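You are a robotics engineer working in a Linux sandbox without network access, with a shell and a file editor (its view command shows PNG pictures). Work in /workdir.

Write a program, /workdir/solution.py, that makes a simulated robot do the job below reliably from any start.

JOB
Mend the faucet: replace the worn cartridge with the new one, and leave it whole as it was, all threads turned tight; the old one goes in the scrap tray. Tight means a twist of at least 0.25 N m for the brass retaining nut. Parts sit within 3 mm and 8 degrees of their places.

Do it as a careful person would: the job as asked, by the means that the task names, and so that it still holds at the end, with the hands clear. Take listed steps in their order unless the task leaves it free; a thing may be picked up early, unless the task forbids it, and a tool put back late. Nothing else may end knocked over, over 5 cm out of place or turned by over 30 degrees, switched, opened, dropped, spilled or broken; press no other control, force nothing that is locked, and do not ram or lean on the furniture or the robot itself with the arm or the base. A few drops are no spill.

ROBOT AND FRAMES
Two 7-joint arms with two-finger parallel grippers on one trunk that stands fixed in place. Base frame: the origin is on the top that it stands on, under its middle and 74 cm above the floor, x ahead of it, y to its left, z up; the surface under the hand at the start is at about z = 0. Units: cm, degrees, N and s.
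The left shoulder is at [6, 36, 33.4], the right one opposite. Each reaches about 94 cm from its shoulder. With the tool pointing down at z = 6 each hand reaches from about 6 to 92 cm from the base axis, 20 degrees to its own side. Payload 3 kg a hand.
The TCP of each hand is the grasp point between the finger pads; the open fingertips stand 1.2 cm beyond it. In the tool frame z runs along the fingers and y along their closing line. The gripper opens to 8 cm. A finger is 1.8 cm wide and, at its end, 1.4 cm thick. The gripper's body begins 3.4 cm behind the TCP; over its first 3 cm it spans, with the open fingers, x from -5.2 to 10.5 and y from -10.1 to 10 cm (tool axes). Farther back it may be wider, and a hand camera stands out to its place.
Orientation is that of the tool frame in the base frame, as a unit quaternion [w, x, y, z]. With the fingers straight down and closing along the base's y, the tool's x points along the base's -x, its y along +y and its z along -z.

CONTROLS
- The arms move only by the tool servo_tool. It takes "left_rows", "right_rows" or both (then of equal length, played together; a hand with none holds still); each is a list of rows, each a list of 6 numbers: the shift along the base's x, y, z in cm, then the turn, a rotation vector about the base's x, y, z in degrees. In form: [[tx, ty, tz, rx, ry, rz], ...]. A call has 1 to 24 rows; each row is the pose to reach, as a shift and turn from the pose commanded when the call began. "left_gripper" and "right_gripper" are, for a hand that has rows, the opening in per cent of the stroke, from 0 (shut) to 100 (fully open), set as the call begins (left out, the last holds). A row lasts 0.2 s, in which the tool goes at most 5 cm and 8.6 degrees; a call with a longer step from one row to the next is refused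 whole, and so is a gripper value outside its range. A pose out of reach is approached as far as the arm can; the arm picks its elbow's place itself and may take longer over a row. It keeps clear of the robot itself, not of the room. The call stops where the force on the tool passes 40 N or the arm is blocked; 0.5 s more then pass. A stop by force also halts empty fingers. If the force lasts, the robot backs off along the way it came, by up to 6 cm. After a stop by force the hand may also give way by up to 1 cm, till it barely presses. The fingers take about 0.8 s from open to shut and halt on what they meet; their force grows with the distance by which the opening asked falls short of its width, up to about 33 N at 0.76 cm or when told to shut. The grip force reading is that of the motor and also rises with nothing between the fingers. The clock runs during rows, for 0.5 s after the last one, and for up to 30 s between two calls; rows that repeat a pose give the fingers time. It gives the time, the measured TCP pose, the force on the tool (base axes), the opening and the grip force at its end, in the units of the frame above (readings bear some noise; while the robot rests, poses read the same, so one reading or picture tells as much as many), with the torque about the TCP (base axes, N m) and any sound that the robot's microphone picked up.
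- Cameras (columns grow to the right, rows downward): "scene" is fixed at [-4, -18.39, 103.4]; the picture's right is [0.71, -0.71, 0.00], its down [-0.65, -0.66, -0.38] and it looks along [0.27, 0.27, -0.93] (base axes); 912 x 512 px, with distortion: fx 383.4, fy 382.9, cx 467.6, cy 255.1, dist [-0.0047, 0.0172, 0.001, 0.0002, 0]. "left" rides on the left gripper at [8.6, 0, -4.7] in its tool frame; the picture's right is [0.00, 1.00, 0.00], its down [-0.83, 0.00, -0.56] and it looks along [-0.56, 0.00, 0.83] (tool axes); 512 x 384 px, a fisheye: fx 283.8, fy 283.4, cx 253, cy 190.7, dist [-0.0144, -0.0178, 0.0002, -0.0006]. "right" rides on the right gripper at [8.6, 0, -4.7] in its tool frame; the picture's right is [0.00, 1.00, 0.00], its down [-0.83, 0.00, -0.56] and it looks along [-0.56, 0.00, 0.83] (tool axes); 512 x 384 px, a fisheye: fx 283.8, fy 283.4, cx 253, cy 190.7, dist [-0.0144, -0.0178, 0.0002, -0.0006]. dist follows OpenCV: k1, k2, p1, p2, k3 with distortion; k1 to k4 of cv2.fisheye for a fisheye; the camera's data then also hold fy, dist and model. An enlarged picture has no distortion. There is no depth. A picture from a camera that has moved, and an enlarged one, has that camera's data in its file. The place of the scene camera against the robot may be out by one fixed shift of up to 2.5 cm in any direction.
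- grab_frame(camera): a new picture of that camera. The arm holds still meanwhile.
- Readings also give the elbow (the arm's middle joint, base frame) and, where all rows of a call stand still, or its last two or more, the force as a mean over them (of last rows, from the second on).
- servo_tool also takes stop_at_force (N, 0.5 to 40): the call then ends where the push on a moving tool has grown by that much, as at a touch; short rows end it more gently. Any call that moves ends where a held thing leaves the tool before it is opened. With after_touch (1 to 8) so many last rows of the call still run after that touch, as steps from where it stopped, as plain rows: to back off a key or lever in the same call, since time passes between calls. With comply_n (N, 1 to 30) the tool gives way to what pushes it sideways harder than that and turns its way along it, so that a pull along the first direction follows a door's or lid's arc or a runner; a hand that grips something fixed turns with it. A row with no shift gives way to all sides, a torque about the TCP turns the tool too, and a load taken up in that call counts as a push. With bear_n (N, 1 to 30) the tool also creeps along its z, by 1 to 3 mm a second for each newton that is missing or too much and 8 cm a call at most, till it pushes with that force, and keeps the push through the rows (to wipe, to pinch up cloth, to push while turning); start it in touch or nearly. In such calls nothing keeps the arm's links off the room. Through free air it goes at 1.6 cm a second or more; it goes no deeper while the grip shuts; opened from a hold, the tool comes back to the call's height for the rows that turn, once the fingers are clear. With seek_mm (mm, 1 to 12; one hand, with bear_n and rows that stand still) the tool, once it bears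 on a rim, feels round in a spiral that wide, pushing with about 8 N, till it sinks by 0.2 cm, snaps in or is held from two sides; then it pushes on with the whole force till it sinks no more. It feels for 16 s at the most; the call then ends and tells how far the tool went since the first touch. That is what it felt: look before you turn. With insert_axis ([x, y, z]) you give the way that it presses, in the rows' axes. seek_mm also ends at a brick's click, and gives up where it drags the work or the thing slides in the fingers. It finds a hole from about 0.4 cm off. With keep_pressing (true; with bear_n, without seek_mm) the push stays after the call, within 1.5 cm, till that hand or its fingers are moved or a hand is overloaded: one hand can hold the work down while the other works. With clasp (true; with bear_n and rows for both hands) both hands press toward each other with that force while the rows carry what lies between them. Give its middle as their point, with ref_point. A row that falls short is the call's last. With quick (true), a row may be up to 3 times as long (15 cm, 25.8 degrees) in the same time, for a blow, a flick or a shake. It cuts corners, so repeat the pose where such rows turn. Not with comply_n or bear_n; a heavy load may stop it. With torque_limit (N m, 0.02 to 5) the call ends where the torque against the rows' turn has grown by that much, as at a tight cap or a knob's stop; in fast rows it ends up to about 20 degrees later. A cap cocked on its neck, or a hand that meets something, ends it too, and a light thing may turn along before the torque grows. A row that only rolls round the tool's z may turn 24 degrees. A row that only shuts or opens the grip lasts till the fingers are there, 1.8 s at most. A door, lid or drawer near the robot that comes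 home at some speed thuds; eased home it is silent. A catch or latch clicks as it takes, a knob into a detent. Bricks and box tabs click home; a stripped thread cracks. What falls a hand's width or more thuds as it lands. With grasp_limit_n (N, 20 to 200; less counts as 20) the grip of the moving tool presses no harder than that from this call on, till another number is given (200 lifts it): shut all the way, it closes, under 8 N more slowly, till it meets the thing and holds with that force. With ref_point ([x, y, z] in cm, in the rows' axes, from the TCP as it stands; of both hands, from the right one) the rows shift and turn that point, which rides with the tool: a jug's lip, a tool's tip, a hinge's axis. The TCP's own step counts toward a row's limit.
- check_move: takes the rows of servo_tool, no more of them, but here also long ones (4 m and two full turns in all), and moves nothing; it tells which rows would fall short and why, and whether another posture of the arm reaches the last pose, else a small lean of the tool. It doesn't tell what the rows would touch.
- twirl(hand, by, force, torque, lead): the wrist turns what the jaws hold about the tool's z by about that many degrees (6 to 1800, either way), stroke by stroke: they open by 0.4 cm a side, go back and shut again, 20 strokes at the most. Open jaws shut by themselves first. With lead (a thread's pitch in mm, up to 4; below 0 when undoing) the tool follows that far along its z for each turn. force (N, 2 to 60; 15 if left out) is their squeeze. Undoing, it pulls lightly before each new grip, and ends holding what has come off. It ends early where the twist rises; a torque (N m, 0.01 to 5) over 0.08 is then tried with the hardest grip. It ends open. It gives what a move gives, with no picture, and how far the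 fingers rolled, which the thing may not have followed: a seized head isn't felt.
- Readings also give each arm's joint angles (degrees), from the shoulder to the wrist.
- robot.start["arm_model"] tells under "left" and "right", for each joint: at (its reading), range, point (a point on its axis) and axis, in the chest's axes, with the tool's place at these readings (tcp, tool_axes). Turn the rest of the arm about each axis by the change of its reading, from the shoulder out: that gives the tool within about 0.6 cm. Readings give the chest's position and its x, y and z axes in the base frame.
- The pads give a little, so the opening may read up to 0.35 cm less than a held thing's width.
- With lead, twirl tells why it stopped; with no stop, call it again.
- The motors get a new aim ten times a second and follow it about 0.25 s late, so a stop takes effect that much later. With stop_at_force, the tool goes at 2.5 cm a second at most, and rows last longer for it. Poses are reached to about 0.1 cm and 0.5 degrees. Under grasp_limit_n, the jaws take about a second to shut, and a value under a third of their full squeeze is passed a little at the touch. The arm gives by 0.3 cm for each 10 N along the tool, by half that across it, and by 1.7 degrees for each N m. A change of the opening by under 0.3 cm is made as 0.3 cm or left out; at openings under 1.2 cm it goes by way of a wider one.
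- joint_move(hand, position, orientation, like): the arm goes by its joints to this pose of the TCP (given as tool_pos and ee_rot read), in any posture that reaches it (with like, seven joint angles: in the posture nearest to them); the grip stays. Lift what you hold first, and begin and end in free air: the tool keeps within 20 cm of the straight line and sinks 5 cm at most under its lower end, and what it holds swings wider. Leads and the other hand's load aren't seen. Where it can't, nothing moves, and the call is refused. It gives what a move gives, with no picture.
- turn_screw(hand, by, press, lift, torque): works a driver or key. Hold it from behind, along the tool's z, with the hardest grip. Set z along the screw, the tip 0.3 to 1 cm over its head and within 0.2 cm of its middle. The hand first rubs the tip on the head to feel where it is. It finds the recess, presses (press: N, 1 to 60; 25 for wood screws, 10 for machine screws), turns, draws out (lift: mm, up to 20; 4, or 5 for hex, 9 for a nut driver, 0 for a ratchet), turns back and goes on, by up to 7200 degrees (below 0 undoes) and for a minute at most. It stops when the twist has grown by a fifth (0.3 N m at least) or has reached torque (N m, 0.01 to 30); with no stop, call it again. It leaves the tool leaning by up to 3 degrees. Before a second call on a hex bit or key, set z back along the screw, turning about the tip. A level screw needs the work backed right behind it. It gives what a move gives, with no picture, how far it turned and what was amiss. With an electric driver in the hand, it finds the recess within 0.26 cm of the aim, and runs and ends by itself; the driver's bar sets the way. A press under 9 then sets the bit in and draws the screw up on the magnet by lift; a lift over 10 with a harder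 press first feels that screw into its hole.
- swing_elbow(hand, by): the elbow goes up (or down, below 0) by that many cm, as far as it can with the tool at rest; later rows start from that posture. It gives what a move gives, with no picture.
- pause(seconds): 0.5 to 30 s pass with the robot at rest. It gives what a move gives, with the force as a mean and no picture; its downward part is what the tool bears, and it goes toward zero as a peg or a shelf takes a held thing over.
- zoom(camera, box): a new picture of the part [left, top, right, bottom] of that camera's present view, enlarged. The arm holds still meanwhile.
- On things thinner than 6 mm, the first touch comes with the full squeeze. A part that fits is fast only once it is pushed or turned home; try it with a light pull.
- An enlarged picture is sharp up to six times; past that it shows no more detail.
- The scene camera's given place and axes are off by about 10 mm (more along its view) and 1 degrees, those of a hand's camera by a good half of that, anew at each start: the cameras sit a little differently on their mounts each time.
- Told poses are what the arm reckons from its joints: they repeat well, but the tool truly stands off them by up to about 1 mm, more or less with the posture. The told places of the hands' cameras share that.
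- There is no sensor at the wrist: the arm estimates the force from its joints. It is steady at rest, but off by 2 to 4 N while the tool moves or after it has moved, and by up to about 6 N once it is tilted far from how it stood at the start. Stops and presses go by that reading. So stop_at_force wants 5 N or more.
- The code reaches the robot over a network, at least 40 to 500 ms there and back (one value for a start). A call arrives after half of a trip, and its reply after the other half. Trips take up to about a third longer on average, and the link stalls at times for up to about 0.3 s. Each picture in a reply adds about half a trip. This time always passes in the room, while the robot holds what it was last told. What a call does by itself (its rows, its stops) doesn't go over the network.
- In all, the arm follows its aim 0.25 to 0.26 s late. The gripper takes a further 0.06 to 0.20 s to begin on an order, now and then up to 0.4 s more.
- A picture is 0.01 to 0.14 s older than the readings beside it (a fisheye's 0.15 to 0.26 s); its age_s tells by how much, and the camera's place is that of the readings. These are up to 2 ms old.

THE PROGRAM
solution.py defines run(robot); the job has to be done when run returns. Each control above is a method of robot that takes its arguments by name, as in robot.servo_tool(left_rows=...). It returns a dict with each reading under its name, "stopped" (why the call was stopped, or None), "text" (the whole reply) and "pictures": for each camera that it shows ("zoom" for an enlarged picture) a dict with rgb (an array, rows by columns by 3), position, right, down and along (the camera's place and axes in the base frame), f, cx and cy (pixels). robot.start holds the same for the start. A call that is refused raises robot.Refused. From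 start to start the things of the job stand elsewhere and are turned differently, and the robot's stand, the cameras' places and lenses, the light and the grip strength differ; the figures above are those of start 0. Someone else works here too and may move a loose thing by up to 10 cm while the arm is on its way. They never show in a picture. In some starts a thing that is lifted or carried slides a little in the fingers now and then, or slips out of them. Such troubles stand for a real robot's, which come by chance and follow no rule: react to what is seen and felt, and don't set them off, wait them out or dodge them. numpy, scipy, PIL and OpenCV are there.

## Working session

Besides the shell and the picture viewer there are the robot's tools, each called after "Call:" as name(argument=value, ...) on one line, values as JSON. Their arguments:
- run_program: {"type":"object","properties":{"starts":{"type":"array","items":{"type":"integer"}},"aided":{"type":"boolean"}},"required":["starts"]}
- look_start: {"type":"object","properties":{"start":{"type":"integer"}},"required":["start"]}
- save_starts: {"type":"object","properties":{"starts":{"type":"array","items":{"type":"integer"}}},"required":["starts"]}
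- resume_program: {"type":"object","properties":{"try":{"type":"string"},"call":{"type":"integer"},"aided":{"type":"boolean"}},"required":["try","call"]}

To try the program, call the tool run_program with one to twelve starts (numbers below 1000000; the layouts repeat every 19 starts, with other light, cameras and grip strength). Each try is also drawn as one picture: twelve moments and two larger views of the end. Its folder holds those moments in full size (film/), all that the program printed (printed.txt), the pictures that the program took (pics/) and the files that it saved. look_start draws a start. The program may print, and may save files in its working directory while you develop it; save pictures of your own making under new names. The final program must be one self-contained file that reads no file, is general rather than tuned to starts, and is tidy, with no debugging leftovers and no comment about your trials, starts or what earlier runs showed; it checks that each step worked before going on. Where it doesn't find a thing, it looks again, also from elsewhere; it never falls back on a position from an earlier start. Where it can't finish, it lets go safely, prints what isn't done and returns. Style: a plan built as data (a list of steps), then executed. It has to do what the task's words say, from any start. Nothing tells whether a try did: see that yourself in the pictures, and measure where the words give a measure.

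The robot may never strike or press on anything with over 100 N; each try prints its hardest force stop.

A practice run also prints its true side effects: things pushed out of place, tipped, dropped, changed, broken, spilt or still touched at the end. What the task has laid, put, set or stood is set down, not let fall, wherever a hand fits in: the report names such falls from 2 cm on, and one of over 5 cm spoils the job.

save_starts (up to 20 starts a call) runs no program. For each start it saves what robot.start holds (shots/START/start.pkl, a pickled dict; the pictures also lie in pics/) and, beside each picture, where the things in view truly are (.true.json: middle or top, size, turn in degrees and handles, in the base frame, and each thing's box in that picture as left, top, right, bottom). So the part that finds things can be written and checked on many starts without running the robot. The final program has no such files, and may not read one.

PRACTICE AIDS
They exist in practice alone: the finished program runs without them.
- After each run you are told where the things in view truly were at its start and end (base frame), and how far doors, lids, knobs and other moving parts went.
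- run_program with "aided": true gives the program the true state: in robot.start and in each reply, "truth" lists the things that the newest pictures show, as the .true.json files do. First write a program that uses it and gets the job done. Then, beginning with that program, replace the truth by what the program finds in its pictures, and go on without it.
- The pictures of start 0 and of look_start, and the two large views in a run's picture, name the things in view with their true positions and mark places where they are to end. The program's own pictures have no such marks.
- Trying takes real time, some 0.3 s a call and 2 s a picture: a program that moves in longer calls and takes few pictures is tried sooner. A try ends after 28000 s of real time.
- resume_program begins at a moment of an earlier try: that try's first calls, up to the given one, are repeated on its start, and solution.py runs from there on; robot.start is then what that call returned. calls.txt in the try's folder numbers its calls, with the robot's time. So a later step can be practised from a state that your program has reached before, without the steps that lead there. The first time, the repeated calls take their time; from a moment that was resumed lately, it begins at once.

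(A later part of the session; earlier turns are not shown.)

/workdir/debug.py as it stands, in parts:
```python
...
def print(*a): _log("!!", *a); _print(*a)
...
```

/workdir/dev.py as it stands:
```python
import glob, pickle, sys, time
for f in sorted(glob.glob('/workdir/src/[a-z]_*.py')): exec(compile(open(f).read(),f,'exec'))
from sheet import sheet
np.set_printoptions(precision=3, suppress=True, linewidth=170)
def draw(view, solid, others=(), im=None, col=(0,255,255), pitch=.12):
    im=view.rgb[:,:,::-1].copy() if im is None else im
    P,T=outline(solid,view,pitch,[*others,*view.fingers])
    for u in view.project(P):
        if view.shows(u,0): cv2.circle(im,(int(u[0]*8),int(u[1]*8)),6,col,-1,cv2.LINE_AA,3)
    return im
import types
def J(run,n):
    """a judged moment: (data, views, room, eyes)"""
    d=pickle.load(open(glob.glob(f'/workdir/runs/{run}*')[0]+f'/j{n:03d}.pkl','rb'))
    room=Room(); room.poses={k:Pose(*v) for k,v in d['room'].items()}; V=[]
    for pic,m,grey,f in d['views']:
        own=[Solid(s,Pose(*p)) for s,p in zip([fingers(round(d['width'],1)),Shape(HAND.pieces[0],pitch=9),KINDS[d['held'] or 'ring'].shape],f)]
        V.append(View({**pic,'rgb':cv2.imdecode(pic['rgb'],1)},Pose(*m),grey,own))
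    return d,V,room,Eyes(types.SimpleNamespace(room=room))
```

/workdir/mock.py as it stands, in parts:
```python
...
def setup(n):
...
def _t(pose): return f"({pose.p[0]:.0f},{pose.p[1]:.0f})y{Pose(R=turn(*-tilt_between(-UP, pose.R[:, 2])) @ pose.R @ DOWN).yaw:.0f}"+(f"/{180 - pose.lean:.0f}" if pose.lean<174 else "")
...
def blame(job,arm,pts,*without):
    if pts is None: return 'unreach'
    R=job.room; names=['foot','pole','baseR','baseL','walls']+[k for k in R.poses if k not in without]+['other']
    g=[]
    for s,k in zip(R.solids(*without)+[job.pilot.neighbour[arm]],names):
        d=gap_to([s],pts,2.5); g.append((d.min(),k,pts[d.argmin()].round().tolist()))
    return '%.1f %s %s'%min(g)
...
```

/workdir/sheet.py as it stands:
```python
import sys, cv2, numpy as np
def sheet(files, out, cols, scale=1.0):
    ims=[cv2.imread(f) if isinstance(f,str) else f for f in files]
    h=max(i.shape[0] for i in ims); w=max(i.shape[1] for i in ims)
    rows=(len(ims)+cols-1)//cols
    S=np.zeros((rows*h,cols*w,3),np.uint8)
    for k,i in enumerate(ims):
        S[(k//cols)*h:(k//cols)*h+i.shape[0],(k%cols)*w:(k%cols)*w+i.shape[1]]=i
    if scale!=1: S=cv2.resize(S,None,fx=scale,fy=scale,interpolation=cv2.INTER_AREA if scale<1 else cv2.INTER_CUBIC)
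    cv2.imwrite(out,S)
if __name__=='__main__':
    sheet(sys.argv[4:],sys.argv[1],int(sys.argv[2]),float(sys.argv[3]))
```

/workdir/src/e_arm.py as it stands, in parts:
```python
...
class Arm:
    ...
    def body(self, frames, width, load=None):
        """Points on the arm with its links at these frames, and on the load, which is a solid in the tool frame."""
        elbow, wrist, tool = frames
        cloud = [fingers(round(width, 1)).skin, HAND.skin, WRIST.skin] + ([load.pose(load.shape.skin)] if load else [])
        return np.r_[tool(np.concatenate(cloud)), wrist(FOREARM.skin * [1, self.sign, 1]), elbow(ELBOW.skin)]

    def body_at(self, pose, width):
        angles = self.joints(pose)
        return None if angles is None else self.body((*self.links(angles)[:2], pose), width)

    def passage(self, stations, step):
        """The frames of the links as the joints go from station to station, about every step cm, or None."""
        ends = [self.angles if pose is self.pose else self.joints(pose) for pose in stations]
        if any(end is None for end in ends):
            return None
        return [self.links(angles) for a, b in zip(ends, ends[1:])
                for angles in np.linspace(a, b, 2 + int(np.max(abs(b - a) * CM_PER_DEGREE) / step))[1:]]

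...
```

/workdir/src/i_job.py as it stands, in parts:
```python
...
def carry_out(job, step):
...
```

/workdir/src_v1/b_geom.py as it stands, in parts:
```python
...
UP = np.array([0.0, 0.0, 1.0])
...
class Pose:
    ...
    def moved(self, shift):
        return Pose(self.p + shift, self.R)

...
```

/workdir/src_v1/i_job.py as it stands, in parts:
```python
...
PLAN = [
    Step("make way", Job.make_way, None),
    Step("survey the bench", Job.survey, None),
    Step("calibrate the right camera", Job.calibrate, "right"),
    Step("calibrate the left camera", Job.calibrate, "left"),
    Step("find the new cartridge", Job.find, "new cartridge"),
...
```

```bash
cd /workdir && cat src/g_eyes.py src/h_grasps.py
```

```text
# ---------------------------------------------------------------- finding and measuring

STANDING = (1.0, 1.0, 0.05, 0.5, 0.5, 10)
LEVEL = (1.0, 1.0, 0.01, 0.03, 0.03, 10)
ANYHOW = (1.0, 1.0, 0.3, 6, 6, 10)
IN_FINGERS = (0.4, 0.08, 0.4, 1.5, 6, 3)
SQUARE_IN_FINGERS = (0.4, 0.08, 0.4, 0.05, 0.05, 3)
FIXED = (0.1, 0.1, 0.03, 0.3, 0.3, 1.5)
SURE = 0.55

# The tool's yaw, its height over the lever's dots, and its shift along its own x and y.
CALIBRATION = ((90, 9, -4, 4), (90, 9, 2, -4), (90, 3.5, 0, 0), (150, 4, 0, 0), (210, 4, 0, 0), (190, 18, -3, 0),
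               (90, 18, 0, 0), (-10, 18, -3, 0), (-30, 4, 0, 0), (30, 4, 0, 0))


def find_dots(view, near):
    """The pixels of the lever's red dot and of its blue one, or None."""
    blobs = []
    for colour in (vec(*RED) * 0.6, BLUE):
        blobs.append([])
        contours = cv2.findContours(view.tinted(colour).astype(np.uint8), cv2.RETR_LIST, cv2.CHAIN_APPROX_NONE)[0]
        for contour in contours:
            rim = view.cast(contour[:, 0], DOTS_HEIGHT)[:, :2].astype(np.float32)
            moments = cv2.moments(rim)
            if 0.5 < moments["m00"] / DOT_AREA < 1.7 and cv2.minEnclosingCircle(rim)[1] < 0.4:
                blobs[-1].append(vec(moments["m10"] / moments["m00"], moments["m01"] / moments["m00"], DOTS_HEIGHT))
    pairs = [np.array(pair) for pair in product(*blobs) if abs(np.linalg.norm(pair[0] - pair[1]) - DOTS_APART) < 0.2]
    return view.project(min(pairs, key=lambda pair: np.linalg.norm(pair.mean(axis=0) - near))) if pairs else None


class Eyes:
    """Finds things with the hand cameras and enters them into the room."""

    def __init__(self, pilot):
        self.pilot, self.room = pilot, pilot.room

    def judge(self, views, name, guesses, doubt, reach, axes=None):
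        """The best fit from any of the guesses; where the thing may be elsewhere, its colour has to agree too."""
        shape, others = KINDS[name].shape, self.room.solids(name)
        colour = None if doubt is FIXED else KINDS[name].colour
        best = Match(None, 0.0)
        for guess in guesses:
            match = fit(views, Solid(shape, guess), doubt, others, reach, axes)
            if match.support > best.support:
                if colour is None or colour_share(views, Solid(shape, match.pose), colour, others) > 0.25:
                    best = match
        return best

    def spot(self, views, name, centre, span, step, ways=None):
        """The best match for a thing that lies on the bench within the span of the centre."""
        kind, others = KINDS[name], self.room.solids(name)
        places = centre * [1, 1, 0] + grid(span, step)
        places[:, 2] = self.room.ground(places) * bool(kind.grips)
        likely = np.zeros(len(places), bool)
        for view in views:
            pixels = view.project(places + middle_of(kind.shape) * bool(kind.grips))
            signs = view.tinted(kind.colour) if kind.colour else np.linalg.norm(view.grain(2.0), axis=-1) > 0.5
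            size = 1 + int(np.ptp(kind.shape.skin[:, 1]) * view.scale(centre))
            likely |= view.shows(pixels) & (sample(cv2.blur(signs * 1.0, (size, size)), pixels[None])[0] > 0.1)
        places = places[likely & (gap_to(others, places + 1.5 * UP) > 0.4)]
        tiles = np.unique(np.c_[(places - centre)[:, :2] / (24 * step), places[:, 2]].round(), axis=0, return_inverse=True)[1]
        best = Match(None, 0.0)
        for way in ways or kind.ways:
            bundles = [(rest.moved(tile.mean(axis=0)), tile - tile.mean(axis=0))
                       for tile in (places[tiles.ravel() == k] for k in np.unique(tiles)) for rest in rests(kind, way, step)]
            guesses = search(views, kind.shape, bundles, step, others)
            match = self.judge(views, name, guesses, ANYHOW if kind.grips else STANDING, 2 * step)
            best = max(best, match, key=lambda found: found.support)
        return best

    def spot_on_faucet(self, views, name):
        """The best match for a part that sits on the faucet, home or not."""
        kind = KINDS[name]
        shifts = np.concatenate([grid(0.4, 0.2) + z * UP for z in np.arange(0, 15.5 - kind.seat, 0.2)])
        bundles = [(Pose(self.room.seat(name).p, rest.R), shifts) for rest in rests(kind, UPRIGHT, 0.3)]
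        guesses = search(views, kind.shape, bundles, 0.2, self.room.solids(name))
        return self.judge(views, name, guesses, (0.3, 0.3, 0.5, 12, 12, 10), 0.6)

    def views_of(self, point, radius, name, slants=(12, 35)):
        """Enlarged pictures of the point from different sides."""
        views, stations = [], []
        for slant in slants:
            if self.pilot.face(point, 20, slant, name, stations):
                stations.append(self.pilot.arm.pose)
                views.append(self.pilot.arm.look(point, radius))
        return views

    def inspect(self, name, point):
        """Look closely for the part at that point; enter it and tell whether it is there."""
        kind = KINDS[name]
        views = self.views_of(point, np.linalg.norm(kind.shape.skin - middle_of(kind.shape), axis=1).max() + 2.5, name)
        if not views:
            return False
        match = self.spot_on_faucet(views, name) if point[2] > 8 else self.spot(views, name, point, 2.0, 0.2)
        if match.support < SURE:
            return False
        pose = match.pose
        if point[2] < 8 and abs(pose.R[2, 2]) > 0.99:
            flat = resting(kind.shape, turn(*tilt_between(pose.R[:, 2], np.sign(pose.R[2, 2]) * UP)) @ pose.R)
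            flat = flat.moved(pose(middle_of(kind.shape)) * [1, 1, 0] + self.room.ground(pose.p[None]) * UP)
            level = self.judge(views, name, [flat], STANDING, 0.3)
            pose = level.pose if level.support > match.support - 0.1 else pose
        if kind.shape is CARTRIDGE and pose.lean < 30:
            def tab_rating(guess):
                hiding = [Solid(CARTRIDGE, guess), *self.room.solids(name)]
                return sum(rate([view], Solid(Shape(TAB), guess), np.zeros((1, 3)), 0.03, hiding)[0] for view in views)
            pose = max((pose * Pose(R=turn(rz=quarter)) for quarter in range(0, 360, 90)), key=tab_rating)
        self.room.poses[name] = pose
        return True

    def locate(self, name, last_seen):
        """Look for a part where it was seen last, then farther and farther off, then all over again from new sides."""
        self.room.poses.pop(name, None)
        axis = self.room.poses["faucet"].p
        if np.linalg.norm((last_seen - axis)[:2]) < 6 and last_seen[2] > 8:
            if self.inspect(name, axis + (KINDS[name].seat + 2) * UP):
                return
        aims = [aim for aim in vec(28, -6, 0) + grid(44, 22) if 0 < aim[0] < 66 and -66 < aim[1] < 50]
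        aims = [last_seen * [1, 1, 0]] * 3 + sorted(aims, key=lambda aim: np.linalg.norm(aim - last_seen)) * 2
        stations = {}
        for aim in aims:
            before = stations.setdefault(tuple(aim), [])
            if self.pilot.face(aim + 2 * UP, 32, 25, name, before):
                before.append(self.pilot.arm.pose)
                match = self.spot([self.pilot.arm.look(aim, 16)], name, aim, 15, 0.35)
                if match.support > 0.7 * SURE and self.inspect(name, match.pose(middle_of(KINDS[name].shape))):
                    return
        raise Setback(f"the {name} is nowhere to be seen")

    def find_tray(self):
        """See whether the tray still stands where it did, and follow it if not."""
        pose = self.room.poses["tray"]
        if self.pilot.face(pose(2 * UP), 26, 25, "tray"):
            views = [self.pilot.arm.look()]
            match = self.judge(views, "tray", [pose], LEVEL, 0.6)
            if match.support < SURE:
                match = self.spot(views, "tray", pose.p, 14, 0.5)
            if match.support > SURE:
                self.room.poses["tray"] = match.pose

    def check(self, name):
        """Measure a part at rest anew from where the hand stands; tell whether it is still about there."""
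        kind, pose = KINDS[name], self.room.poses[name]
        view = self.pilot.arm.look(self.room.middle(name), 5.0)
        guesses = search([view], kind.shape, [(pose, grid(1.2, 0.12))], 0.12, self.room.solids(name) + view.fingers)
        doubt = LEVEL if pose.lean < 2 else (1.0, 1.0, 0.1, 3, 3, 10)
        match = self.judge([view], name, [pose, *guesses], doubt, 0.3)
        if match.support > SURE:
            self.room.poses[name] = match.pose
        return match.support > SURE

    def measure_load(self, guide=None):
        """Measure how the held part sits in the fingers, and the guide below it, if one is named."""
        arm = self.pilot.arm
        shape, pose = arm.load()
        view = arm.look(pose(middle_of(shape) * 0.5), 5.5)
        hiding = view.fingers.pop()
        shifts = grid(1.0, 0.1)[:, [0, 2, 1]] @ arm.pose.R.T
        bundles = [(arm.pose * Pose(R=turn(ry=pitch)) * arm.grasp, shifts) for pitch in (-24, -16, -8, 0, 8, 16, 24)]
        guesses = [hiding.pose] + search([view], shape, bundles, 0.1, view.fingers, keep=2)
        match = self.judge([view], arm.held, guesses, IN_FINGERS, 0.3, arm.pose.R)
        if match.support < 0.8 * SURE:
            raise Setback(f"the {arm.held} can't be made out in the fingers")
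        if shape is not CARTRIDGE and (pose.inverse() * match.pose).lean < 3:
            square = self.judge([view], arm.held, [Pose(match.pose.p, pose.R)], SQUARE_IN_FINGERS, 0.2, arm.pose.R)
            match = square if square.support > match.support - 0.1 else match
        arm.grasp = arm.pose.inverse() * match.pose
        if guide:
            view.fingers.append(arm.load())
            match = self.judge([view], guide, [self.room.poses[guide]], FIXED, 0.25)
            return match.pose if match.support > SURE else None
        return None

    def calibrate(self):
        """Find the true place of the working arm's camera from many views of the two dots on the lever."""
        arm, near, sightings = self.pilot.arm, self.room.poses["faucet"].p + DOTS_HEIGHT * UP, []
        for yaw, height, x, y in CALIBRATION:
            R = turn(rz=arm.sign * yaw) @ DOWN
            pose = Pose(near + height * UP + R @ vec(x, y, 0), R)
            if arm.strain(pose) < np.inf and self.pilot.travel(pose):
                view = arm.look(near, 3.0)
                dots = find_dots(view, near)
                if dots is not None:
                    sightings.append((view, dots))
        if len(sightings) < 5:
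            raise Setback(f"the {arm.side} camera doesn't see the dots of the lever")

        def misses(values):
            dots = values[6:].reshape(2, 3)
            errors = [0.02 * values[:3], 0.01 * values[3:6], [dots[:, 2].mean() - DOTS_HEIGHT]]
            for view, pixels in sightings:
                view.pose = view.told * Pose(values[:3], turn(*values[3:6]))
                errors.append((view.project(dots) - pixels).ravel() / view.scale(near))
            return np.concatenate(errors)

        first = np.r_[np.zeros(6), sightings[0][0].cast(sightings[0][1], DOTS_HEIGHT).ravel()]
        result = least_squares(misses, first, loss="soft_l1", f_scale=0.05)
        if np.median(abs(result.fun)) > 0.05:
            raise Setback(f"the views of the {arm.side} camera don't agree")
        arm.mount = Pose(result.x[:3], turn(*result.x[3:6]))
        return [View(view.picture, arm.mount, arm.grey, view.fingers) for view, _ in sightings]


# ---------------------------------------------------------------- choosing how to move a part

# Pick and place are tool poses; over_pick and over_place lie in free air before them.
Transfer = namedtuple("Transfer", "arm grip pick over_pick place over_place")
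PITCHES = (0, 15, -15, 30, -30, 40, -40, -50, -56)


def opening(grip):
    return min(8.0, grip.width + 1.6)


def grasps(name, pose, pitches):
    """The tool poses that hold the part where it lies, each with its cost and its grip."""
    kind, axis = KINDS[name], pose.R[:, 2]
    lying = abs(axis[2]) < 0.85
    down = -UP if lying else -axis * np.sign(axis[2])
    for rank, grip in enumerate(kind.grips):
        if grip.flats or not lying:
            lines = [pose.R @ turn(rz=angle)[:, 1] for angle in grip.flats or range(0, 360, 15)]
        else:
            lines = [side * unit(np.cross(UP, axis)) for side in (-1, 1)]
        centre = pose((grip.z if axis[2] > 0.85 else grip.middle) * UP)
        floor = pose(kind.shape.skin)[:, 2].min() + grip.shoulder * (axis[2] > 0.85)
        for (order, line), pitch in product(enumerate(lines), pitches):
            if abs(line @ down) < 0.15:
                across = unit(np.cross(line, down))
                R = np.c_[across, line, np.cross(across, line)] @ turn(ry=pitch)
                lowest = floor + 0.2 + 1.2 * abs(R[2, 2]) + 0.9 * abs(R[2, 0]) + (grip.width / 2 + 2) * abs(R[2, 1])
                cost = abs(pitch) / 8 + 1.5 * rank + (0.7 * order if name == "lever" else 0)
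                yield cost, grip, Pose(centre + max(0, lowest - centre[2]) * UP, R)


class Planner:
    """Chooses the arm, the grasp and the place with which a part can be taken to one of several goals."""

    def __init__(self, pilot):
        self.pilot, self.room = pilot, pilot.room
        self.tried = []

    def repeats(self, name, pick):
        """How often about that grasp has been chosen for the part before."""
        offsets = (pick.inverse() * earlier for part, earlier in self.tried if part == name)
        return sum(np.linalg.norm(off.p) < 1 and np.linalg.norm(turn_of(off.R)) < 25 for off in offsets)

    def transfer(self, name, goals, twist=0):
        """The easiest transfer; goals gives, for an arm and its tool pose on the part, part poses with their costs.

        With a twist (1 to tighten, -1 to undo), the wrist is to have room for the strokes.
        """
        pilot, pose, choices, shafts = self.pilot, self.room.poses[name], [], {}

        def shaft(arm, place, width, grasp):
            key = (arm, width, *place.p.round(), *(place.R * 8).round().ravel())
            if key not in shafts or shafts[key]:
                shafts[key] = pilot.shaft(arm, place, width, name, grasp, TO_SET_DOWN)
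            return shafts[key]

        straight = self.room.on_faucet(name) and KINDS[name].shape is not CARTRIDGE
        for arm, (cost, grip, pick) in product(pilot.arms, grasps(name, pose, (0,) if straight else PITCHES)):
            cost += arm.strain(pick) + 2 * (arm is not pilot.arm) + arm.swing(pick) / 200 + 3 * self.repeats(name, pick)
            if cost < np.inf:
                cost += min((cost for cost, _ in islice(goals(arm, pick), 24)), default=np.inf)
                cost += abs(twist * (arm.joints(pick)[6] - MIDDLE[6] + 75 * twist * arm.sign)) / 30
                choices.append((cost, arm, grip, pick))
        for cost, arm, grip, pick in sorted(choices, key=lambda choice: choice[0]):
            grasp, width = pick.inverse() * pose, opening(grip)
            over_pick = cost < np.inf and pilot.shaft(arm, pick, width, name, grasp, TO_LIFT)
            if not over_pick:
                continue
            places = (goal * grasp.inverse() for _, goal in goals(arm, pick))
            ends = ((place, shaft(arm, place, width, grasp)) for place in islice(places, 900))
            there = None
            for place, over_place in islice((pair for pair in ends if pair[1]), 6):
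                if there is None:
                    pilot.use(arm)
                    there = pilot.route(arm, arm.pose, over_pick, width)
                    if there is None or not arm.reaches(there + [pick]):
                        break
                rest = self.room.poses.pop(name)
                on = pilot.route(arm, over_pick, over_place, grip.width, Solid(KINDS[name].shape, grasp))
                self.room.poses[name] = rest
                if on is not None and arm.reaches(there + [pick] + on + [place]):
                    self.tried.append((name, pick))
                    return Transfer(arm, grip, pick, over_pick, place, over_place)
        return None

    def into_faucet(self, name):
        """The part in its seat; a round one goes back turned as it was, if that can be done."""
        kind, seat = KINDS[name], self.room.seat(name)

        def goals(arm, pick):
            grasp = pick.inverse() * self.room.poses[name]
            if -grasp.R[2, 2] > (0.8 if kind.shape is CARTRIDGE else 0.99):
                turns = [0] if kind.repeat == 360 else range(0, 360, 30)
                poses = [(3.0 * (angle and not kind.repeat), seat * Pose(R=turn(rz=angle))) for angle in turns]
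                yield from self.ranked(arm, grasp, poses)
        return goals

    def ranked(self, arm, grasp, goals):
        rated = [(cost + arm.strain(goal * grasp.inverse()), goal) for cost, goal in goals]
        return sorted((pair for pair in rated if pair[0] < np.inf), key=lambda pair: pair[0])

    def free_spots(self, name):
        """Open places on the bench, those near the faucet first."""
        faucet = self.room.poses["faucet"].p
        spots = vec(28, -5, 0) + grid(45, 2.5)
        spots = spots[(spots[:, 0] > 8) & (spots[:, 0] < 55) & (spots[:, 1] < 40)]
        spots = spots[np.min([gap_to(self.room.solids(), spots + z * UP, 9) for z in (1, 9)], axis=0) > 5.2]
        if name != "new cartridge" and not self.room.on_faucet("new cartridge"):
            spots = spots[np.linalg.norm(spots - self.room.poses["new cartridge"].p, axis=1) > 8.5]
        return spots[np.argsort(np.linalg.norm(spots - faucet, axis=1))]

    def onto(self, name, spots, lean=0):
        """The part set down at one of the spots, upright or, with a lean of 90, on its side."""
        shape, pose = KINDS[name].shape, self.room.poses[name]
        faucet = self.room.poses["faucet"].p

        def goals(arm, pick):
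            grasp, line, axis = pick.inverse() * pose, pick.R[:, 1], pose.R[:, 2]
            if lean == 0:
                tip = tilt_between(axis, UP)
                tips = [tip - slack * unit(tip) for slack in ((0, 6, 12) if pose.lean > 45 else (0,))]
            elif abs(axis[2]) < 0.85:
                tips = [tilt_between(axis, unit(axis * [1, 1, 0]))]
            else:
                tips = [side * angle * line for angle, side in product((102, 96, 90, 82), (-1, 1))]
            for tip in tips:
                laid = resting(shape, turn(*tip) @ pose.R)
                if (laid * grasp.inverse())(HAND.skin)[:, 2].min() + spots[0, 2] > 0.5:
                    for spot in spots:
                        turned = [(abs(angle) / 120 + np.linalg.norm(spot - faucet) / 8, Pose(spot, turn(rz=angle)) * laid)
                                  for angle in range(-180, 180, 45)]
                        yield from (pair for pair in self.ranked(arm, grasp, turned) if pair[0] < turned[4][0] + 2.5)
                    return
        return goals
```

```bash
cd /workdir && cat src/i_job.py; cat mock.py; cat allmock.sh; cat debug.py
```

```text
# ---------------------------------------------------------------- the job

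class Job:
    """The steps of the repair. Each one can be begun anew after a setback."""

    def __init__(self, robot):
        self.robot = robot
        self.room = Room()
        self.pilot = Pilot(robot, self.room)
        self.eyes, self.planner = Eyes(self.pilot), Planner(self.pilot)
        self.overview, self.lost = [], {}

    @property
    def arm(self):
        return self.pilot.arm

    def make_way(self, _):
        for arm in self.pilot.arms:
            arm.move([arm.pose.moved(max(0, HIGH - arm.pose.p[2]) * UP)])
            arm.sweep(arm.rest)

    def survey(self, _):
        """Look over the bench from high up until the faucet, the tray and the leaflet are found."""
        arm, centre = self.arm, vec(28, 0, 0)
        for place in ((28, -3), (34, 14), (38, -16)):
            for yaw in (0, 90, 180):
                arm.sweep(Pose((*place, HIGH), turn(rz=yaw) @ DOWN))
                self.overview.append(arm.look())
            arm.grey = np.median([view.chroma() + view.grey for view in self.overview], axis=(0, 1, 2))
            self.overview = [View(view.picture, arm.mount, arm.grey, view.fingers) for view in self.overview]
            for name, step in (("faucet", 0.7), ("tray", 0.7), ("leaflet", 1.5)):
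                if name not in self.room.poses:
                    match = self.eyes.spot(self.overview[-3:], name, centre, 36, step)
                    if match.support > 0.6 * SURE:
                        self.room.poses[name] = match.pose
            if {"faucet", "tray", "leaflet"} <= set(self.room.poses):
                break
        if not {"faucet", "tray"} <= set(self.room.poses):
            raise Setback("the faucet or the tray is nowhere to be seen")
        self.assemble()

    def assemble(self):
        self.room.poses["barrel"] = self.room.poses["faucet"]
        self.room.poses.update({name: self.room.seat(name) for name in STACK})

    def calibrate(self, side):
        self.pilot.use(next(arm for arm in self.pilot.arms if arm.side == side))
        arm = self.arm
        if not self.pilot.face(self.room.poses["faucet"].p + DOTS_HEIGHT * UP, 20, 30) or arm is not self.arm:
            raise Setback(f"the {side} camera doesn't get to the faucet")
        view = arm.look()
        arm.grey = np.median(view.chroma() + view.grey, axis=(0, 1))
        views = self.eyes.calibrate()
        if side == "right":
            self.overview = [View(view.picture, arm.mount, arm.grey, view.fingers) for view in self.overview]
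            for name in {"faucet", "tray", "leaflet"} & set(self.room.poses):
                match = self.eyes.judge(self.overview, name, [self.room.poses[name]], STANDING, 1.5)
                self.room.poses[name] = match.pose or self.room.poses[name]
            self.assemble()
            match = self.eyes.judge(views, "dome", [self.room.poses["dome"]], STANDING, 0.4)
            if match.support < SURE:
                raise Setback("the dome can't be made out")
            self.room.poses["faucet"] = Pose(match.pose.p * [1, 1, 0], turn(rz=self.room.poses["faucet"].yaw))
            self.assemble()
            self.room.poses["lever"] *= Pose(R=turn(ry=-4))

    def find(self, name):
        match = self.eyes.spot(self.overview, name, vec(24, -5, 0), 30, 0.4, [UPRIGHT])
        if match.pose is None or not self.eyes.inspect(name, match.pose(middle_of(KINDS[name].shape))):
            self.eyes.locate(name, self.room.poses["faucet"].p)

    def recover(self):
        """Get back to empty fingers in free air, with every part's place known."""
        arm = self.arm
        if arm.held and not arm.holds():
            self.lost[arm.held] = arm.load().pose.p
            arm.held = None
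        if arm.exit:
            if not arm.held:
                arm.open(max(arm.width, min(8.0, arm.gripped + 1.6)))
            self.leave()
        if arm.held:
            self.put_away()
        for name in list(self.lost):
            self.eyes.locate(name, self.lost[name])
            del self.lost[name]

    def leave(self):
        """Draw the hand out to free air as it is turned; there, roll the wrist back if it is near its stop."""
        arm = self.arm
        arm.move([Pose(arm.exit.p, arm.pose.R)], 1.0)
        arm.exit = None
        if arm.joints(arm.pose) is None or arm.joints(arm.pose.moved(4 * UP)) is None:
            roll = np.clip(MIDDLE[6] - arm.angles[6], -60, 60)
            arm.move([arm.pose * Pose(R=turn(rz=roll * arm.sign))])

    def put_away(self):
        """Set the part in the fingers down at a free spot."""
        arm, name = self.arm, self.arm.held
        self.room.poses[name] = arm.load().pose
        goals = list(islice(self.planner.onto(name, self.planner.free_spots(name))(arm, arm.pose), 300))
        del self.room.poses[name]
        for _, goal in goals:
            place = goal * arm.grasp.inverse()
            over = self.pilot.shaft(arm, place, arm.gripped + 1.6, name, arm.grasp, TO_SET_DOWN)
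            if over and self.pilot.travel(over):
                return self.set_down(goal)
        raise Setback(f"there is no place for the {name}")

    def reach_for(self, name, transfer):
        """Bring the open fingers round the part, after a last look at it."""
        arm, room, planned = transfer.arm, self.room, self.room.poses[name]
        arm.gripped = transfer.grip.width
        arm.open(opening(transfer.grip))
        if not self.pilot.travel(transfer.over_pick):
            raise Setback(f"there is no way to the {name}")
        self.lost[name] = room.middle(name)
        if not self.eyes.check(name):
            raise Setback(f"the {name} isn't where it was")
        pick = room.poses[name] * planned.inverse() * transfer.pick
        arm.exit = pick.moved(transfer.over_pick.p - transfer.pick.p)
        arm.move([arm.exit])
        if arm.move([pick], 0.5, touch=8):
            raise Setback(f"the hand met something on its way to the {name}")

    def pick(self, name, transfer):
        """Take the part and bring it over its new place; return the pose that it is to have there."""
        arm, room, grip = transfer.arm, self.room, transfer.grip
        goal = transfer.place * transfer.pick.inverse() * room.poses[name]
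        self.reach_for(name, transfer)
        pick = arm.pose
        if name == "nut" and room.on_faucet(name):
            self.unscrew()
            room.poses[name] = arm.pose * pick.inverse() * room.poses[name]
        arm.open(0)
        if abs(arm.width - grip.width) > 0.45:
            raise Setback(f"the fingers didn't close on the {name}")
        arm.held, arm.gripped, arm.grasp = name, arm.width, arm.pose.inverse() * room.poses.pop(name)
        del self.lost[name]
        arm.move([arm.pose.moved(0.8 * unit(arm.exit.p - arm.pose.p))], 0.2)
        self.leave()
        if not self.pilot.travel(transfer.over_place):
            raise Setback(f"there is no way on with the {name}")
        return goal

    def unscrew(self):
        for _ in range(4):
            reply = self.arm.order(self.robot.twirl, hand=self.arm.side, by=-720, force=60, lead=-THREAD_PITCH_MM)
            if reply["stopped"]:
                break
        if "come off" not in (reply["stopped"] or ""):
            raise Setback(f"the nut doesn't come off its thread: {reply['stopped']}")

    def release(self):
        arm = self.arm
        name, self.room.poses[arm.held], arm.held = arm.held, arm.load().pose, None
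        self.lost[name] = self.room.middle(name)
        arm.open(arm.gripped + 1.6)
        self.leave()

    def set_down(self, goal):
        """Lower the held part to the goal until it touches, and let go."""
        arm, name = self.arm, self.arm.held
        self.eyes.measure_load()
        place = goal * arm.grasp.inverse()
        place = place.moved(max(0, 0.05 - place(fingers(round(arm.width, 1)).skin)[:, 2].min()) * UP)
        arm.exit = arm.pose
        met = arm.move([place.moved(0.8 * UP)], 0.5, touch=8) or arm.move([place.moved(-0.6 * UP)], 0.12, touch=6)
        if not met or abs(arm.pose.p[2] - place.p[2]) > 0.45:
            raise Setback(f"the {name} doesn't come to stand where it should")
        self.release()
        if goal.lean < 2:
            self.room.poses[name] = Pose(self.room.poses[name].p * [1, 1, 0] + goal.p * UP, turn(rz=self.room.poses[name].yaw))
            if self.eyes.check(name):
                del self.lost[name]
        self.recover()

    def seat(self, goal):
        """Line the held part up with the faucet, lower it home and let go."""
        arm, name = self.arm, self.arm.held
        kind, arm.exit = KINDS[name], arm.pose
        for height in (arm.load().pose.p[2] - 0.3, kind.mouth + 0.9, kind.mouth + 0.4):
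            guide = self.eyes.measure_load(kind.guide)
            if guide is not None:
                goal = Pose(guide.p * [1, 1, 0] + kind.seat * UP, turn(rz=guide.yaw) if kind.guide == "barrel" and kind.repeat == 360 else goal.R)
            above = goal.moved((min(height, arm.load().pose.p[2]) - kind.seat) * UP)
            if arm.move([above * arm.grasp.inverse()], 0.4, touch=8):
                raise Setback(f"the {name} met something over the faucet")
        home = goal * arm.grasp.inverse()
        arm.move([home.moved(-0.4 * UP)], 0.12, touch=6)
        resting_height = {"nut": 0.9, "dome": 0.4}.get(name, 0.2)
        if arm.pose.p[2] - home.p[2] > resting_height:
            arm.press(10, seek=3)
        if arm.pose.p[2] - home.p[2] > resting_height:
            raise Setback(f"the {name} doesn't go home")
        if name == "dome":
            arm.press(28)
        self.release()
        if self.eyes.check(name):
            del self.lost[name]
        self.recover()

    def move_to(self, name, goals, finish):
        transfer = self.planner.transfer(name, goals, -1 if name == "nut" and self.room.on_faucet(name) else 0)
        if transfer:
            finish(self.pick(name, transfer))
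        return bool(transfer)

    def shift(self, name):
        """Set the part down at a free spot, upright if that can be done in one go, else on its side."""
        spots = self.planner.free_spots(name)
        if not any(self.move_to(name, self.planner.onto(name, spots, lean), self.set_down) for lean in (0, 90)):
            raise Setback(f"no hand can move the {name}")

    def take_off(self, name):
        if self.room.on_faucet(name):
            self.shift(name)

    def scrap(self, name):
        for _ in range(4):
            self.eyes.find_tray()
            if self.room.in_tray(name):
                return
            spots = self.room.poses["tray"](grid(1.5, 1.5)[[4, 1, 3, 5, 7]] + 0.4 * UP)
            lean = 0 if self.room.poses[name].lean < 30 else 90
            if not self.move_to(name, self.planner.onto(name, spots, lean), self.set_down):
                self.shift(name)
        raise Setback(f"the {name} isn't in the tray")

    def seated(self, name):
        offset = self.room.seat(name).inverse() * self.room.poses[name]
        return (np.hypot(*offset.p[:2]) < 0.3 and offset.p[2] < (1.0 if name == "nut" else 0.25) and offset.lean < 7
                and (KINDS[name].repeat != 360 or abs(offset.yaw) < 7))

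    def install(self, name):
        for _ in range(5):
            if self.seated(name):
                return
            if not self.move_to(name, self.planner.into_faucet(name), self.seat):
                self.shift(name)
        raise Setback(f"the {name} isn't in its seat")

    def tighten(self, name):
        self.install(name)
        transfer = self.planner.transfer(name, lambda arm, pick: [(0, self.room.poses[name])], 1)
        if not transfer:
            raise Setback(f"no hand gets to the {name}")
        self.reach_for(name, transfer)
        arm = self.arm
        for _ in range(4):
            reply = arm.order(self.robot.twirl, hand=arm.side, by=720, force=60, torque=0.45, lead=THREAD_PITCH_MM)
            if reply["stopped"]:
                break
        self.recover()
        if "rose to the torque" not in (reply["stopped"] or ""):
            raise Setback(f"the {name} didn't come tight: {reply['stopped']}")
        if self.room.poses[name].p[2] > KINDS[name].seat + 0.25:
            raise Setback(f"the {name} is tight, but not down")

    def finish(self, _):
        self.pilot.withdraw()


Step = namedtuple("Step", "text action thing")
PLAN = [
    Step("make way", Job.make_way, None),
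    Step("survey the bench", Job.survey, None),
    Step("calibrate the right camera", Job.calibrate, "right"),
    Step("calibrate the left camera", Job.calibrate, "left"),
    Step("find the new cartridge", Job.find, "new cartridge"),
    Step("take off the lever", Job.take_off, "lever"),
    Step("take off the dome", Job.take_off, "dome"),
    Step("unscrew the nut", Job.take_off, "nut"),
    Step("take off the ring", Job.take_off, "ring"),
    Step("put the worn cartridge in the tray", Job.scrap, "worn cartridge"),
    Step("put in the new cartridge", Job.install, "new cartridge"),
    Step("put on the ring", Job.install, "ring"),
    Step("put on the nut", Job.install, "nut"),
    Step("tighten the nut", Job.tighten, "nut"),
    Step("snap on the dome", Job.install, "dome"),
    Step("put on the lever", Job.install, "lever"),
    Step("take the hands away", Job.finish, None),
]
TRIES = 3


def carry_out(job, step):
    for _ in range(TRIES):
        try:
            job.recover()
            step.action(job, step.thing)
            return True
        except Setback as setback:
            print(f"{step.text}: {setback}")
    return False


def run(robot):
    job = Job(robot)
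    for number, step in enumerate(PLAN):
        if not carry_out(job, step):
            job.lost.clear()
            carry_out(job, PLAN[-1])
            print("Not done:", "; ".join(left.text for left in PLAN[number:]))
            return
    print("The faucet is mended.")
"""kinematic stand-in for the robot and the eyes: tests the planning only"""
from dev import *
import json
class Refused(Exception): pass
class Mock:
    Refused=Refused
    def __init__(s,n):
        s.start=pickle.load(open(f'/workdir/shots/{n}/start.pkl','rb')); s.r={k:v for k,v in s.start.items() if k!='pictures'}; s.calls=0; s.time=0; s.job=None
    def arm(s,h): return next(a for a in s.job.pilot.arms if a.side==h)
    def put(s,h,P):
        a=s.arm(h); q=a.joints(P); x,y,z,w=Rotation.from_matrix(P.R).as_quat(); s.calls+=1
        if q is None: print('   MOCK: out of reach',h,P.p); q=a.angles
        s.time+=.8+abs(q-a.angles).max()/35
        s.r={**s.r,h+'_tool_pos':P.p.tolist(),h+'_ee_rot':[w,x,y,z],h+'_joint angles':q.tolist(),'stopped':None,'text':'','heard':None}
        return s.r
    def servo_tool(s,**a):
        h='left' if 'left_rows' in a else 'right'; rows=a[h+'_rows']; arm=s.arm(h); row=vec(*rows[-1]); P=Pose(arm.pose.p+row[:3],turn(*row[3:])@arm.pose.R); stopped=None
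        if 'stop_at_force' in a and a['stop_at_force']<7 and np.allclose(rows[-1],rows[-2] if len(rows)>1 else rows[-1]): P=P.moved(.45*UP); stopped='touch'
        r=s.put(h,P)
        if h+'_gripper' in a: r[h+'_width']=max(a[h+'_gripper']/12.5,arm.gripped or 0) if a[h+'_gripper']==0 else a[h+'_gripper']/12.5
        r['stopped']=stopped; r['heard']='snap'
        return r
    def joint_move(s,hand,position,orientation,like):
        w,x,y,z=orientation; return s.put(hand,Pose(position,Rotation.from_quat([x,y,z,w]).as_matrix()))
    def pause(s,seconds): return s.r
    def check_move(s,**a): s.calls+=1; return {'text':'every row is in reach'}
    def twirl(s,hand,by,**a): return {**s.r,'stopped':'it has come off its thread' if by<0 else 'rose to the torque'}
def truth(n):
    T={}
    for f in glob.glob(f'/workdir/shots/{n}/pics/*.true.json'):
        d=json.load(open(f))
        for t in (d if isinstance(d,list) else d.get('things',d.get('truth',[]))): T[t['name']]=t
    return T
def setup(n):
    rob=Mock(n); job=Job(rob); rob.job=job; T=truth(n); R=job.room
    F=vec(*T['trim dome']['centre'])*[1,1,0]
    R.poses['faucet']=Pose(F); R.poses['tray']=Pose(F+[0,20,0]); job.assemble(); R.poses['lever']*=Pose(R=turn(ry=-4))
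    t=T['leaflet']; R.poses['leaflet']=Pose(vec(*t['centre'])*[1,1,0],turn(rz=t['yaw']+90))
    t=T['cartridge']; R.poses['new cartridge']=Pose(vec(*t['centre'])*[1,1,0],turn(rz=t['yaw']+90))
    job.eyes.check=lambda *a,**k:True; job.eyes.measure_load=lambda guide=None:R.poses.get(guide)
    job.eyes.find_tray=lambda:None; job.eyes.locate=lambda name,last:R.poses.update({name:R.seat(name)})
    job.make_way(None)
    return rob,job
def _t(pose): return f"({pose.p[0]:.0f},{pose.p[1]:.0f})y{Pose(R=turn(*-tilt_between(-UP, pose.R[:, 2])) @ pose.R @ DOWN).yaw:.0f}"+(f"/{180 - pose.lean:.0f}" if pose.lean<174 else "")
_tr=Planner.transfer
def _tr2(self,name,goals,*a):
    t0=time.time(); t=_tr(self,name,goals,*a); dt=time.time()-t0
    print(f"| {name[:3]}"+(f" {dt:.0f}s" if dt>5 else ""),t and f"{t.arm.side[0].upper()}{'n' if t.grip is NECK else ''} "+(_t(t.pick)+">" if 'cart' in name else '')+_t(t.place),end=' '); return t
Planner.transfer=_tr2
def resumed(run,step,layout):
    rob,job=setup(layout); st=pickle.load(open(glob.glob(f'/workdir/runs/{run}*')[0]+f'/state{step}.pkl','rb'))
    job.room.poses={k:Pose(*v) for k,v in st['room'].items()}; job.pilot.arm=job.pilot.arms[st['arm']]
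    print({k:(p.p.round(1).tolist(),round(p.yaw)) for k,p in job.room.poses.items()})
    return rob,job
def blame(job,arm,pts,*without):
    if pts is None: return 'unreach'
    R=job.room; names=['foot','pole','baseR','baseL','walls']+[k for k in R.poses if k not in without]+['other']
    g=[]
    for s,k in zip(R.solids(*without)+[job.pilot.neighbour[arm]],names):
        d=gap_to([s],pts,2.5); g.append((d.min(),k,pts[d.argmin()].round().tolist()))
    return '%.1f %s %s'%min(g)
if __name__=='__main__':
    for n in map(int,sys.argv[1:]):
        rob,job=setup(n); print('L',n,end=' '); job.pilot.arm=job.pilot.arms[1]
        for step in PLAN[5:]:
            if not carry_out(job,step): print('  FAILED',step.text); break
        print('calls',rob.calls,flush=True)
cd /workdir; export OMP_NUM_THREADS=1 OPENBLAS_NUM_THREADS=1
python3 mock.py 0 1 2 3 4 5 6 7 8 9 > m0.txt 2>&1 &
python3 mock.py 10 11 12 13 14 15 16 17 18 > m1.txt 2>&1; wait; cat m0.txt m1.txt


# ======== development only
import time as _time, pickle as _pickle, os as _os
np.set_printoptions(precision=2, suppress=True, linewidth=170)
_T0 = _time.time(); _N = [0]; _TRUTH = {}; _CALLS = [0]
_NAMES = {"lever": "faucet lever", "dome": "trim dome", "nut": "brass retaining nut", "ring": "pressure ring",
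          "new cartridge": "cartridge", "tray": "scrap tray"}
def _p(pose): return f"{pose.p} y{pose.yaw:.1f} l{pose.lean:.1f}" if pose is not None else "None"
def _t(pose): return f"{pose.p} y{Pose(R=turn(*-tilt_between(-UP, pose.R[:, 2])) @ pose.R @ DOWN).yaw:.0f} l{180 - pose.lean:.0f}"
def _log(*a): _print(f"[{_CALLS[0]} {_time.time() - _T0:.0f}s]", *a, file=open("log.txt", "a"), flush=True)
_print = print
def print(*a): _log("!!", *a); _print(*a)
def _draw(view, solid, others, im, col):
    P, _ = outline(solid, view, max(.1, 5 / view.scale(solid.pose.p)), [*others, *view.fingers])
    for u in view.project(P):
        if view.shows(u, 0): cv2.circle(im, (int(u[0] * 8), int(u[1] * 8)), 6, col, -1, cv2.LINE_AA, 3)
_judge = Eyes.judge
def _judge2(self, views, name, guesses, doubt, reach, axes=None):
    m = _judge(self, views, name, guesses, doubt, reach, axes); _N[0] += 1
    t = _TRUTH.get(_NAMES.get(name, name)); extra = ""
    if t and m.pose is not None and "centre" in t:
        sh = KINDS[name].shape; extra = f"err {m.pose((sh.low + sh.high) / 2) - t['centre']} yaw {wrap(m.pose.yaw - t['yaw'] - 90):.0f}"
    _log(f"  j{_N[0]:03d} {name}: {_p(m.pose)} sup {m.support:.2f}", extra)
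    ims = []
    for v in views[:4]:
        im = v.rgb[:, :, ::-1].copy()
        pose = m.pose or (guesses[0] if guesses else None)
        if pose: _draw(v, Solid(KINDS[name].shape, pose), self.room.solids(name), im, (0, 255, 255) if m.pose else (0, 0, 255))
        cv2.putText(im, f"{_N[0]} {name} {m.support:.2f}", (4, 20), 0, .7, (0, 255, 0), 2)
        ims.append(cv2.copyMakeBorder(im, 0, 512 - im.shape[0], 0, 512 - im.shape[1], 0))
    if ims: cv2.imwrite(f"j{_N[0]:03d}.jpg", np.hstack(ims))
    pp = lambda p: None if p is None else (p.p, p.R)
    _pickle.dump(dict(name=name, pose=pp(m.pose), support=m.support, doubt=doubt, reach=reach, axes=axes, truth=t, guesses=[pp(g) for g in guesses],
        room={k: pp(p) for k, p in self.room.poses.items()}, width=self.pilot.arm.width, tool=pp(self.pilot.arm.pose), held=self.pilot.arm.held,
        grasp=pp(self.pilot.arm.grasp), views=[({**v.picture, "rgb": cv2.imencode(".jpg", v.rgb, [1, 96])[1]}, pp(v.told.inverse() * v.pose), v.grey, [pp(f.pose) for f in v.fingers]) for v in views]), open(f"j{_N[0]:03d}.pkl", "wb"))
    return m
Eyes.judge = _judge2
_transfer = Planner.transfer
def _transfer2(self, name, goals, *a):
    c = _CALLS[0]; t = _transfer(self, name, goals, *a)
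    _log(f" plan {name} ({_CALLS[0] - c} calls):", t and f"{t.arm.side} w{t.grip.width} pick {_t(t.pick)} -> {_t(t.place)}")
    return t
Planner.transfer = _transfer2
_cal = Eyes.calibrate
def _cal2(self):
    r = _cal(self); a = self.pilot.arm; _log(" mount", a.mount.p, turn_of(a.mount.R), "views", len(r), "lens", a.lens.p, "grey", a.grey); return r
Eyes.calibrate = _cal2
_carry = carry_out
def carry_out(job, step):
    _log("STEP", PLAN_ALL.index(step), step.text); pp = lambda p: (p.p.tolist(), p.R.tolist())
    if _STATE and not job.room.poses:
        job.room.poses = {k: Pose(*v) for k, v in _STATE["room"].items()}; job.pilot.arm = job.pilot.arms[_STATE["arm"]]
        for a, (m, l, g) in zip(job.pilot.arms, _STATE["arms"]): a.mount = Pose(*m); a.lens = Pose(*l); a.lenses = [a.lens] * 20; a.grey = vec(*g)
    _pickle.dump(dict(calls=_CALLS[0], room={k: pp(v) for k, v in job.room.poses.items()}, arm=job.pilot.arms.index(job.arm), head=list(map(float, job.robot.start["pictures"]["scene"]["position"])),
        arms=[(pp(a.mount), pp(a.lens), list(map(float, a.grey))) for a in job.pilot.arms]), open(f"state{PLAN_ALL.index(step)}.pkl", "wb"))
    return _carry(job, step)
PLAN_ALL = list(PLAN); _STATE = None
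class _Robot:
    def __init__(s, r): s._r = r; s.start = r.start; s.Refused = r.Refused
    def __getattr__(s, k):
        def call(**a):
            try: r = getattr(s._r, k)(**a); _CALLS[0] += 1
            except s.Refused as e: _CALLS[0] += 1; _log("    REFUSED", k, np.round(a.get("position", 0), 1), str(e)[:100]); raise
            for t in r.get("truth") or []: _TRUTH[t["name"]] = t
            h = a.get("hand") or ("left" if "left_rows" in a else "right")
            if k not in ("check_move", "zoom", "grab_frame", "pause"):
                w, x, y, z = r[h + "_ee_rot"]; P = Pose(r[h + "_tool_pos"], Rotation.from_quat([x, y, z, w]).as_matrix())
                open("trace.txt", "a").write(f"{_CALLS[0]} t{r['time_s']:.0f} {k[:5]} {h} {_t(P)} w{r[h + '_width']} J{r[h + '_joint angles']} E{r[h + '_elbow']} F{r[h + '_ft_force']} T{r[h + '_wrist_torque']}\n")
            if k == "check_move":
                if "every row" not in r["text"]: _log("    check:", r["text"][:170].replace("\n", " | "))
            elif k not in ("zoom", "grab_frame") and (r.get("stopped") or r.get("heard") or k not in ("servo_tool", "joint_move", "pause") or "bear_n" in a or a.get(h + "_gripper") == 0 or "out of reach" in r["text"]):
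                more = [l for l in r["text"].split("\n") if l and not l.startswith(("left_", "right_", "chest", "time", "head", "stopped", "heard", "truth", "left joints", "right joints"))]
                _log(f"   {k} {h} p={r[h + '_tool_pos']} F={r[h + '_ft_force']} Tz={r[h + '_wrist_torque'][2]} w={r[h + '_width']}", (r.get("stopped") or "")[:110], r.get("heard") or "", str(more)[:260] if more else "")
            return r
        return call
_run = run
def run(robot):
    for t in robot.start.get("truth") or []: _TRUTH[t["name"]] = t
    r = _Robot(robot)
    if _STATE:
        r.start = dict(robot.start); pics = {"scene": {"position": _STATE["head"]}}
        for h in ("left", "right"): reply = r.grab_frame(camera=h); pics[h] = reply["pictures"][h]
        r.start = {**robot.pause(seconds=0.5), "pictures": pics}; _CALLS[0] += 1; _CALLS[0] += _STATE["calls"]
    _run(r); _log("end")
```

```bash
cd /workdir && cat build.sh && cat dev.py | head -30 && cat > t_back.py <<'EOF'
from mock import *
n=int(sys.argv[1])
rob,job=setup(n); job.pilot.arm=job.pilot.arms[1]
for step in PLAN[5:10]:
    carry_out(job,step)
arm=job.arm; print(arm.side,_t(arm.pose),arm.pose.p, arm.width)
print({k:p.p.round(1).tolist() for k,p in job.room.poses.items()})
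for dz in (0,3,6,10,14,18,22):
    p=arm.pose.moved(dz*UP); print(dz,blame(job,arm,arm.body_at(p,arm.width)))
print('rest',blame(job,arm,arm.body_at(arm.rest,arm.width)))
fr=arm.passage([arm.pose,arm.rest],2.0)
for f in fr[::4]: print(f[2].p.round(),blame(job,arm,arm.body(f,arm.width)))
EOF
./build.sh >/dev/null; time python3 t_back.py 6
```

```text
#!/bin/sh
# build.sh [d [extra.py]] : d adds the debug suffix
cd /workdir; cat src/[a-z]_*.py > solution.py
if [ "$1" = d ]; then cat debug.py >> solution.py; [ -n "$2" ] && cat "$2" >> solution.py; fi
python3 -c "import solution"; wc -l solution.py
import glob, pickle, sys, time
for f in sorted(glob.glob('/workdir/src/[a-z]_*.py')): exec(compile(open(f).read(),f,'exec'))
from sheet import sheet
np.set_printoptions(precision=3, suppress=True, linewidth=170)
def draw(view, solid, others=(), im=None, col=(0,255,255), pitch=.12):
    im=view.rgb[:,:,::-1].copy() if im is None else im
    P,T=outline(solid,view,pitch,[*others,*view.fingers])
    for u in view.project(P):
        if view.shows(u,0): cv2.circle(im,(int(u[0]*8),int(u[1]*8)),6,col,-1,cv2.LINE_AA,3)
    return im
import types
def J(run,n):
    """a judged moment: (data, views, room, eyes)"""
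    d=pickle.load(open(glob.glob(f'/workdir/runs/{run}*')[0]+f'/j{n:03d}.pkl','rb'))
    room=Room(); room.poses={k:Pose(*v) for k,v in d['room'].items()}; V=[]
    for pic,m,grey,f in d['views']:
        own=[Solid(s,Pose(*p)) for s,p in zip([fingers(round(d['width'],1)),Shape(HAND.pieces[0],pitch=9),KINDS[d['held'] or 'ring'].shape],f)]
        V.append(View({**pic,'rgb':cv2.imdecode(pic['rgb'],1)},Pose(*m),grey,own))
    return d,V,room,Eyes(types.SimpleNamespace(room=room))
| lev R (10,18)y180 | dom R (16,-2)y30 | nut R (33,25)y-0 | rin R (33,-15)y75 | wor Rn (22,10)y90>(22,28)y135 Traceback (most recent call last):
  File "/workdir/t_back.py", line 6, in <module>
    arm=job.arm; print(arm.side,_t(arm.pose),arm.pose.p, arm.width)
                                ^^
NameError: name '_t' is not defined

real	0m13.033s
user	0m12.816s
sys	0m0.408s
```

```bash
cd /workdir && sed -i 's/^from mock import \*/from mock import *\nfrom mock import _t/' t_back.py && time python3 t_back.py 6
```

```text
| lev R (10,18)y180 | dom R (16,-2)y30 | nut R (33,25)y-0 | rin R (33,-15)y75 | wor Rn (22,10)y90>(22,28)y135 right (22,28)y135 [22.5 28.5  8.4] 3.9
{'faucet': [22.5, 10.0, 0.0], 'tray': [22.5, 30.0, 0.0], 'barrel': [22.5, 10.0, 0.0], 'leaflet': [46.7, 14.4, 0.0], 'new cartridge': [12.6, -16.7, 0.0], 'lever': [10.5, 17.5, 0.0], 'dome': [15.5, -2.5, 0.0], 'nut': [33.0, 25.0, 0.0], 'ring': [33.0, -15.0, 0.0], 'worn cartridge': [22.5, 28.5, 0.4]}
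0 1.4 worn cartridge [24.0, 30.0, 7.0]
3 -0.0 other [9.0, 27.0, 36.0]
6 -1.0 other [9.0, 28.0, 36.0]
10 -0.7 other [9.0, 28.0, 37.0]
14 -0.2 other [9.0, 28.0, 42.0]
18 -1.6 other [24.0, 33.0, 54.0]
22 -4.9 other [24.0, 33.0, 58.0]
rest 2.5 barrel [48.0, -48.0, 41.0]
[24. 28.  9.] 1.3 worn cartridge [22.0, 27.0, 8.0]
[33. 23. 14.] 2.5 barrel [35.0, 26.0, 14.0]
[40. 18. 17.] 0.3 leaflet [50.0, 21.0, 21.0]
[46. 11. 21.] -2.2 leaflet [52.0, 12.0, 25.0]
[51.  4. 25.] -1.8 leaflet [52.0, 5.0, 24.0]
[54. -4. 28.] 0.3 leaflet [50.0, -3.0, 27.0]
[ 55. -12.  31.] 2.5 barrel [59.0, -11.0, 31.0]
[ 56. -20.  33.] 2.5 barrel [59.0, -20.0, 34.0]
[ 55. -28.  35.] 2.5 barrel [58.0, -28.0, 36.0]
[ 52. -34.  37.] 2.5 barrel [56.0, -35.0, 38.0]
[ 49. -41.  39.] 2.5 barrel [52.0, -42.0, 40.0]
[ 45. -46.  40.] 2.5 barrel [48.0, -48.0, 41.0]
real	0m12.929s
user	0m12.809s
sys	0m0.316s
```

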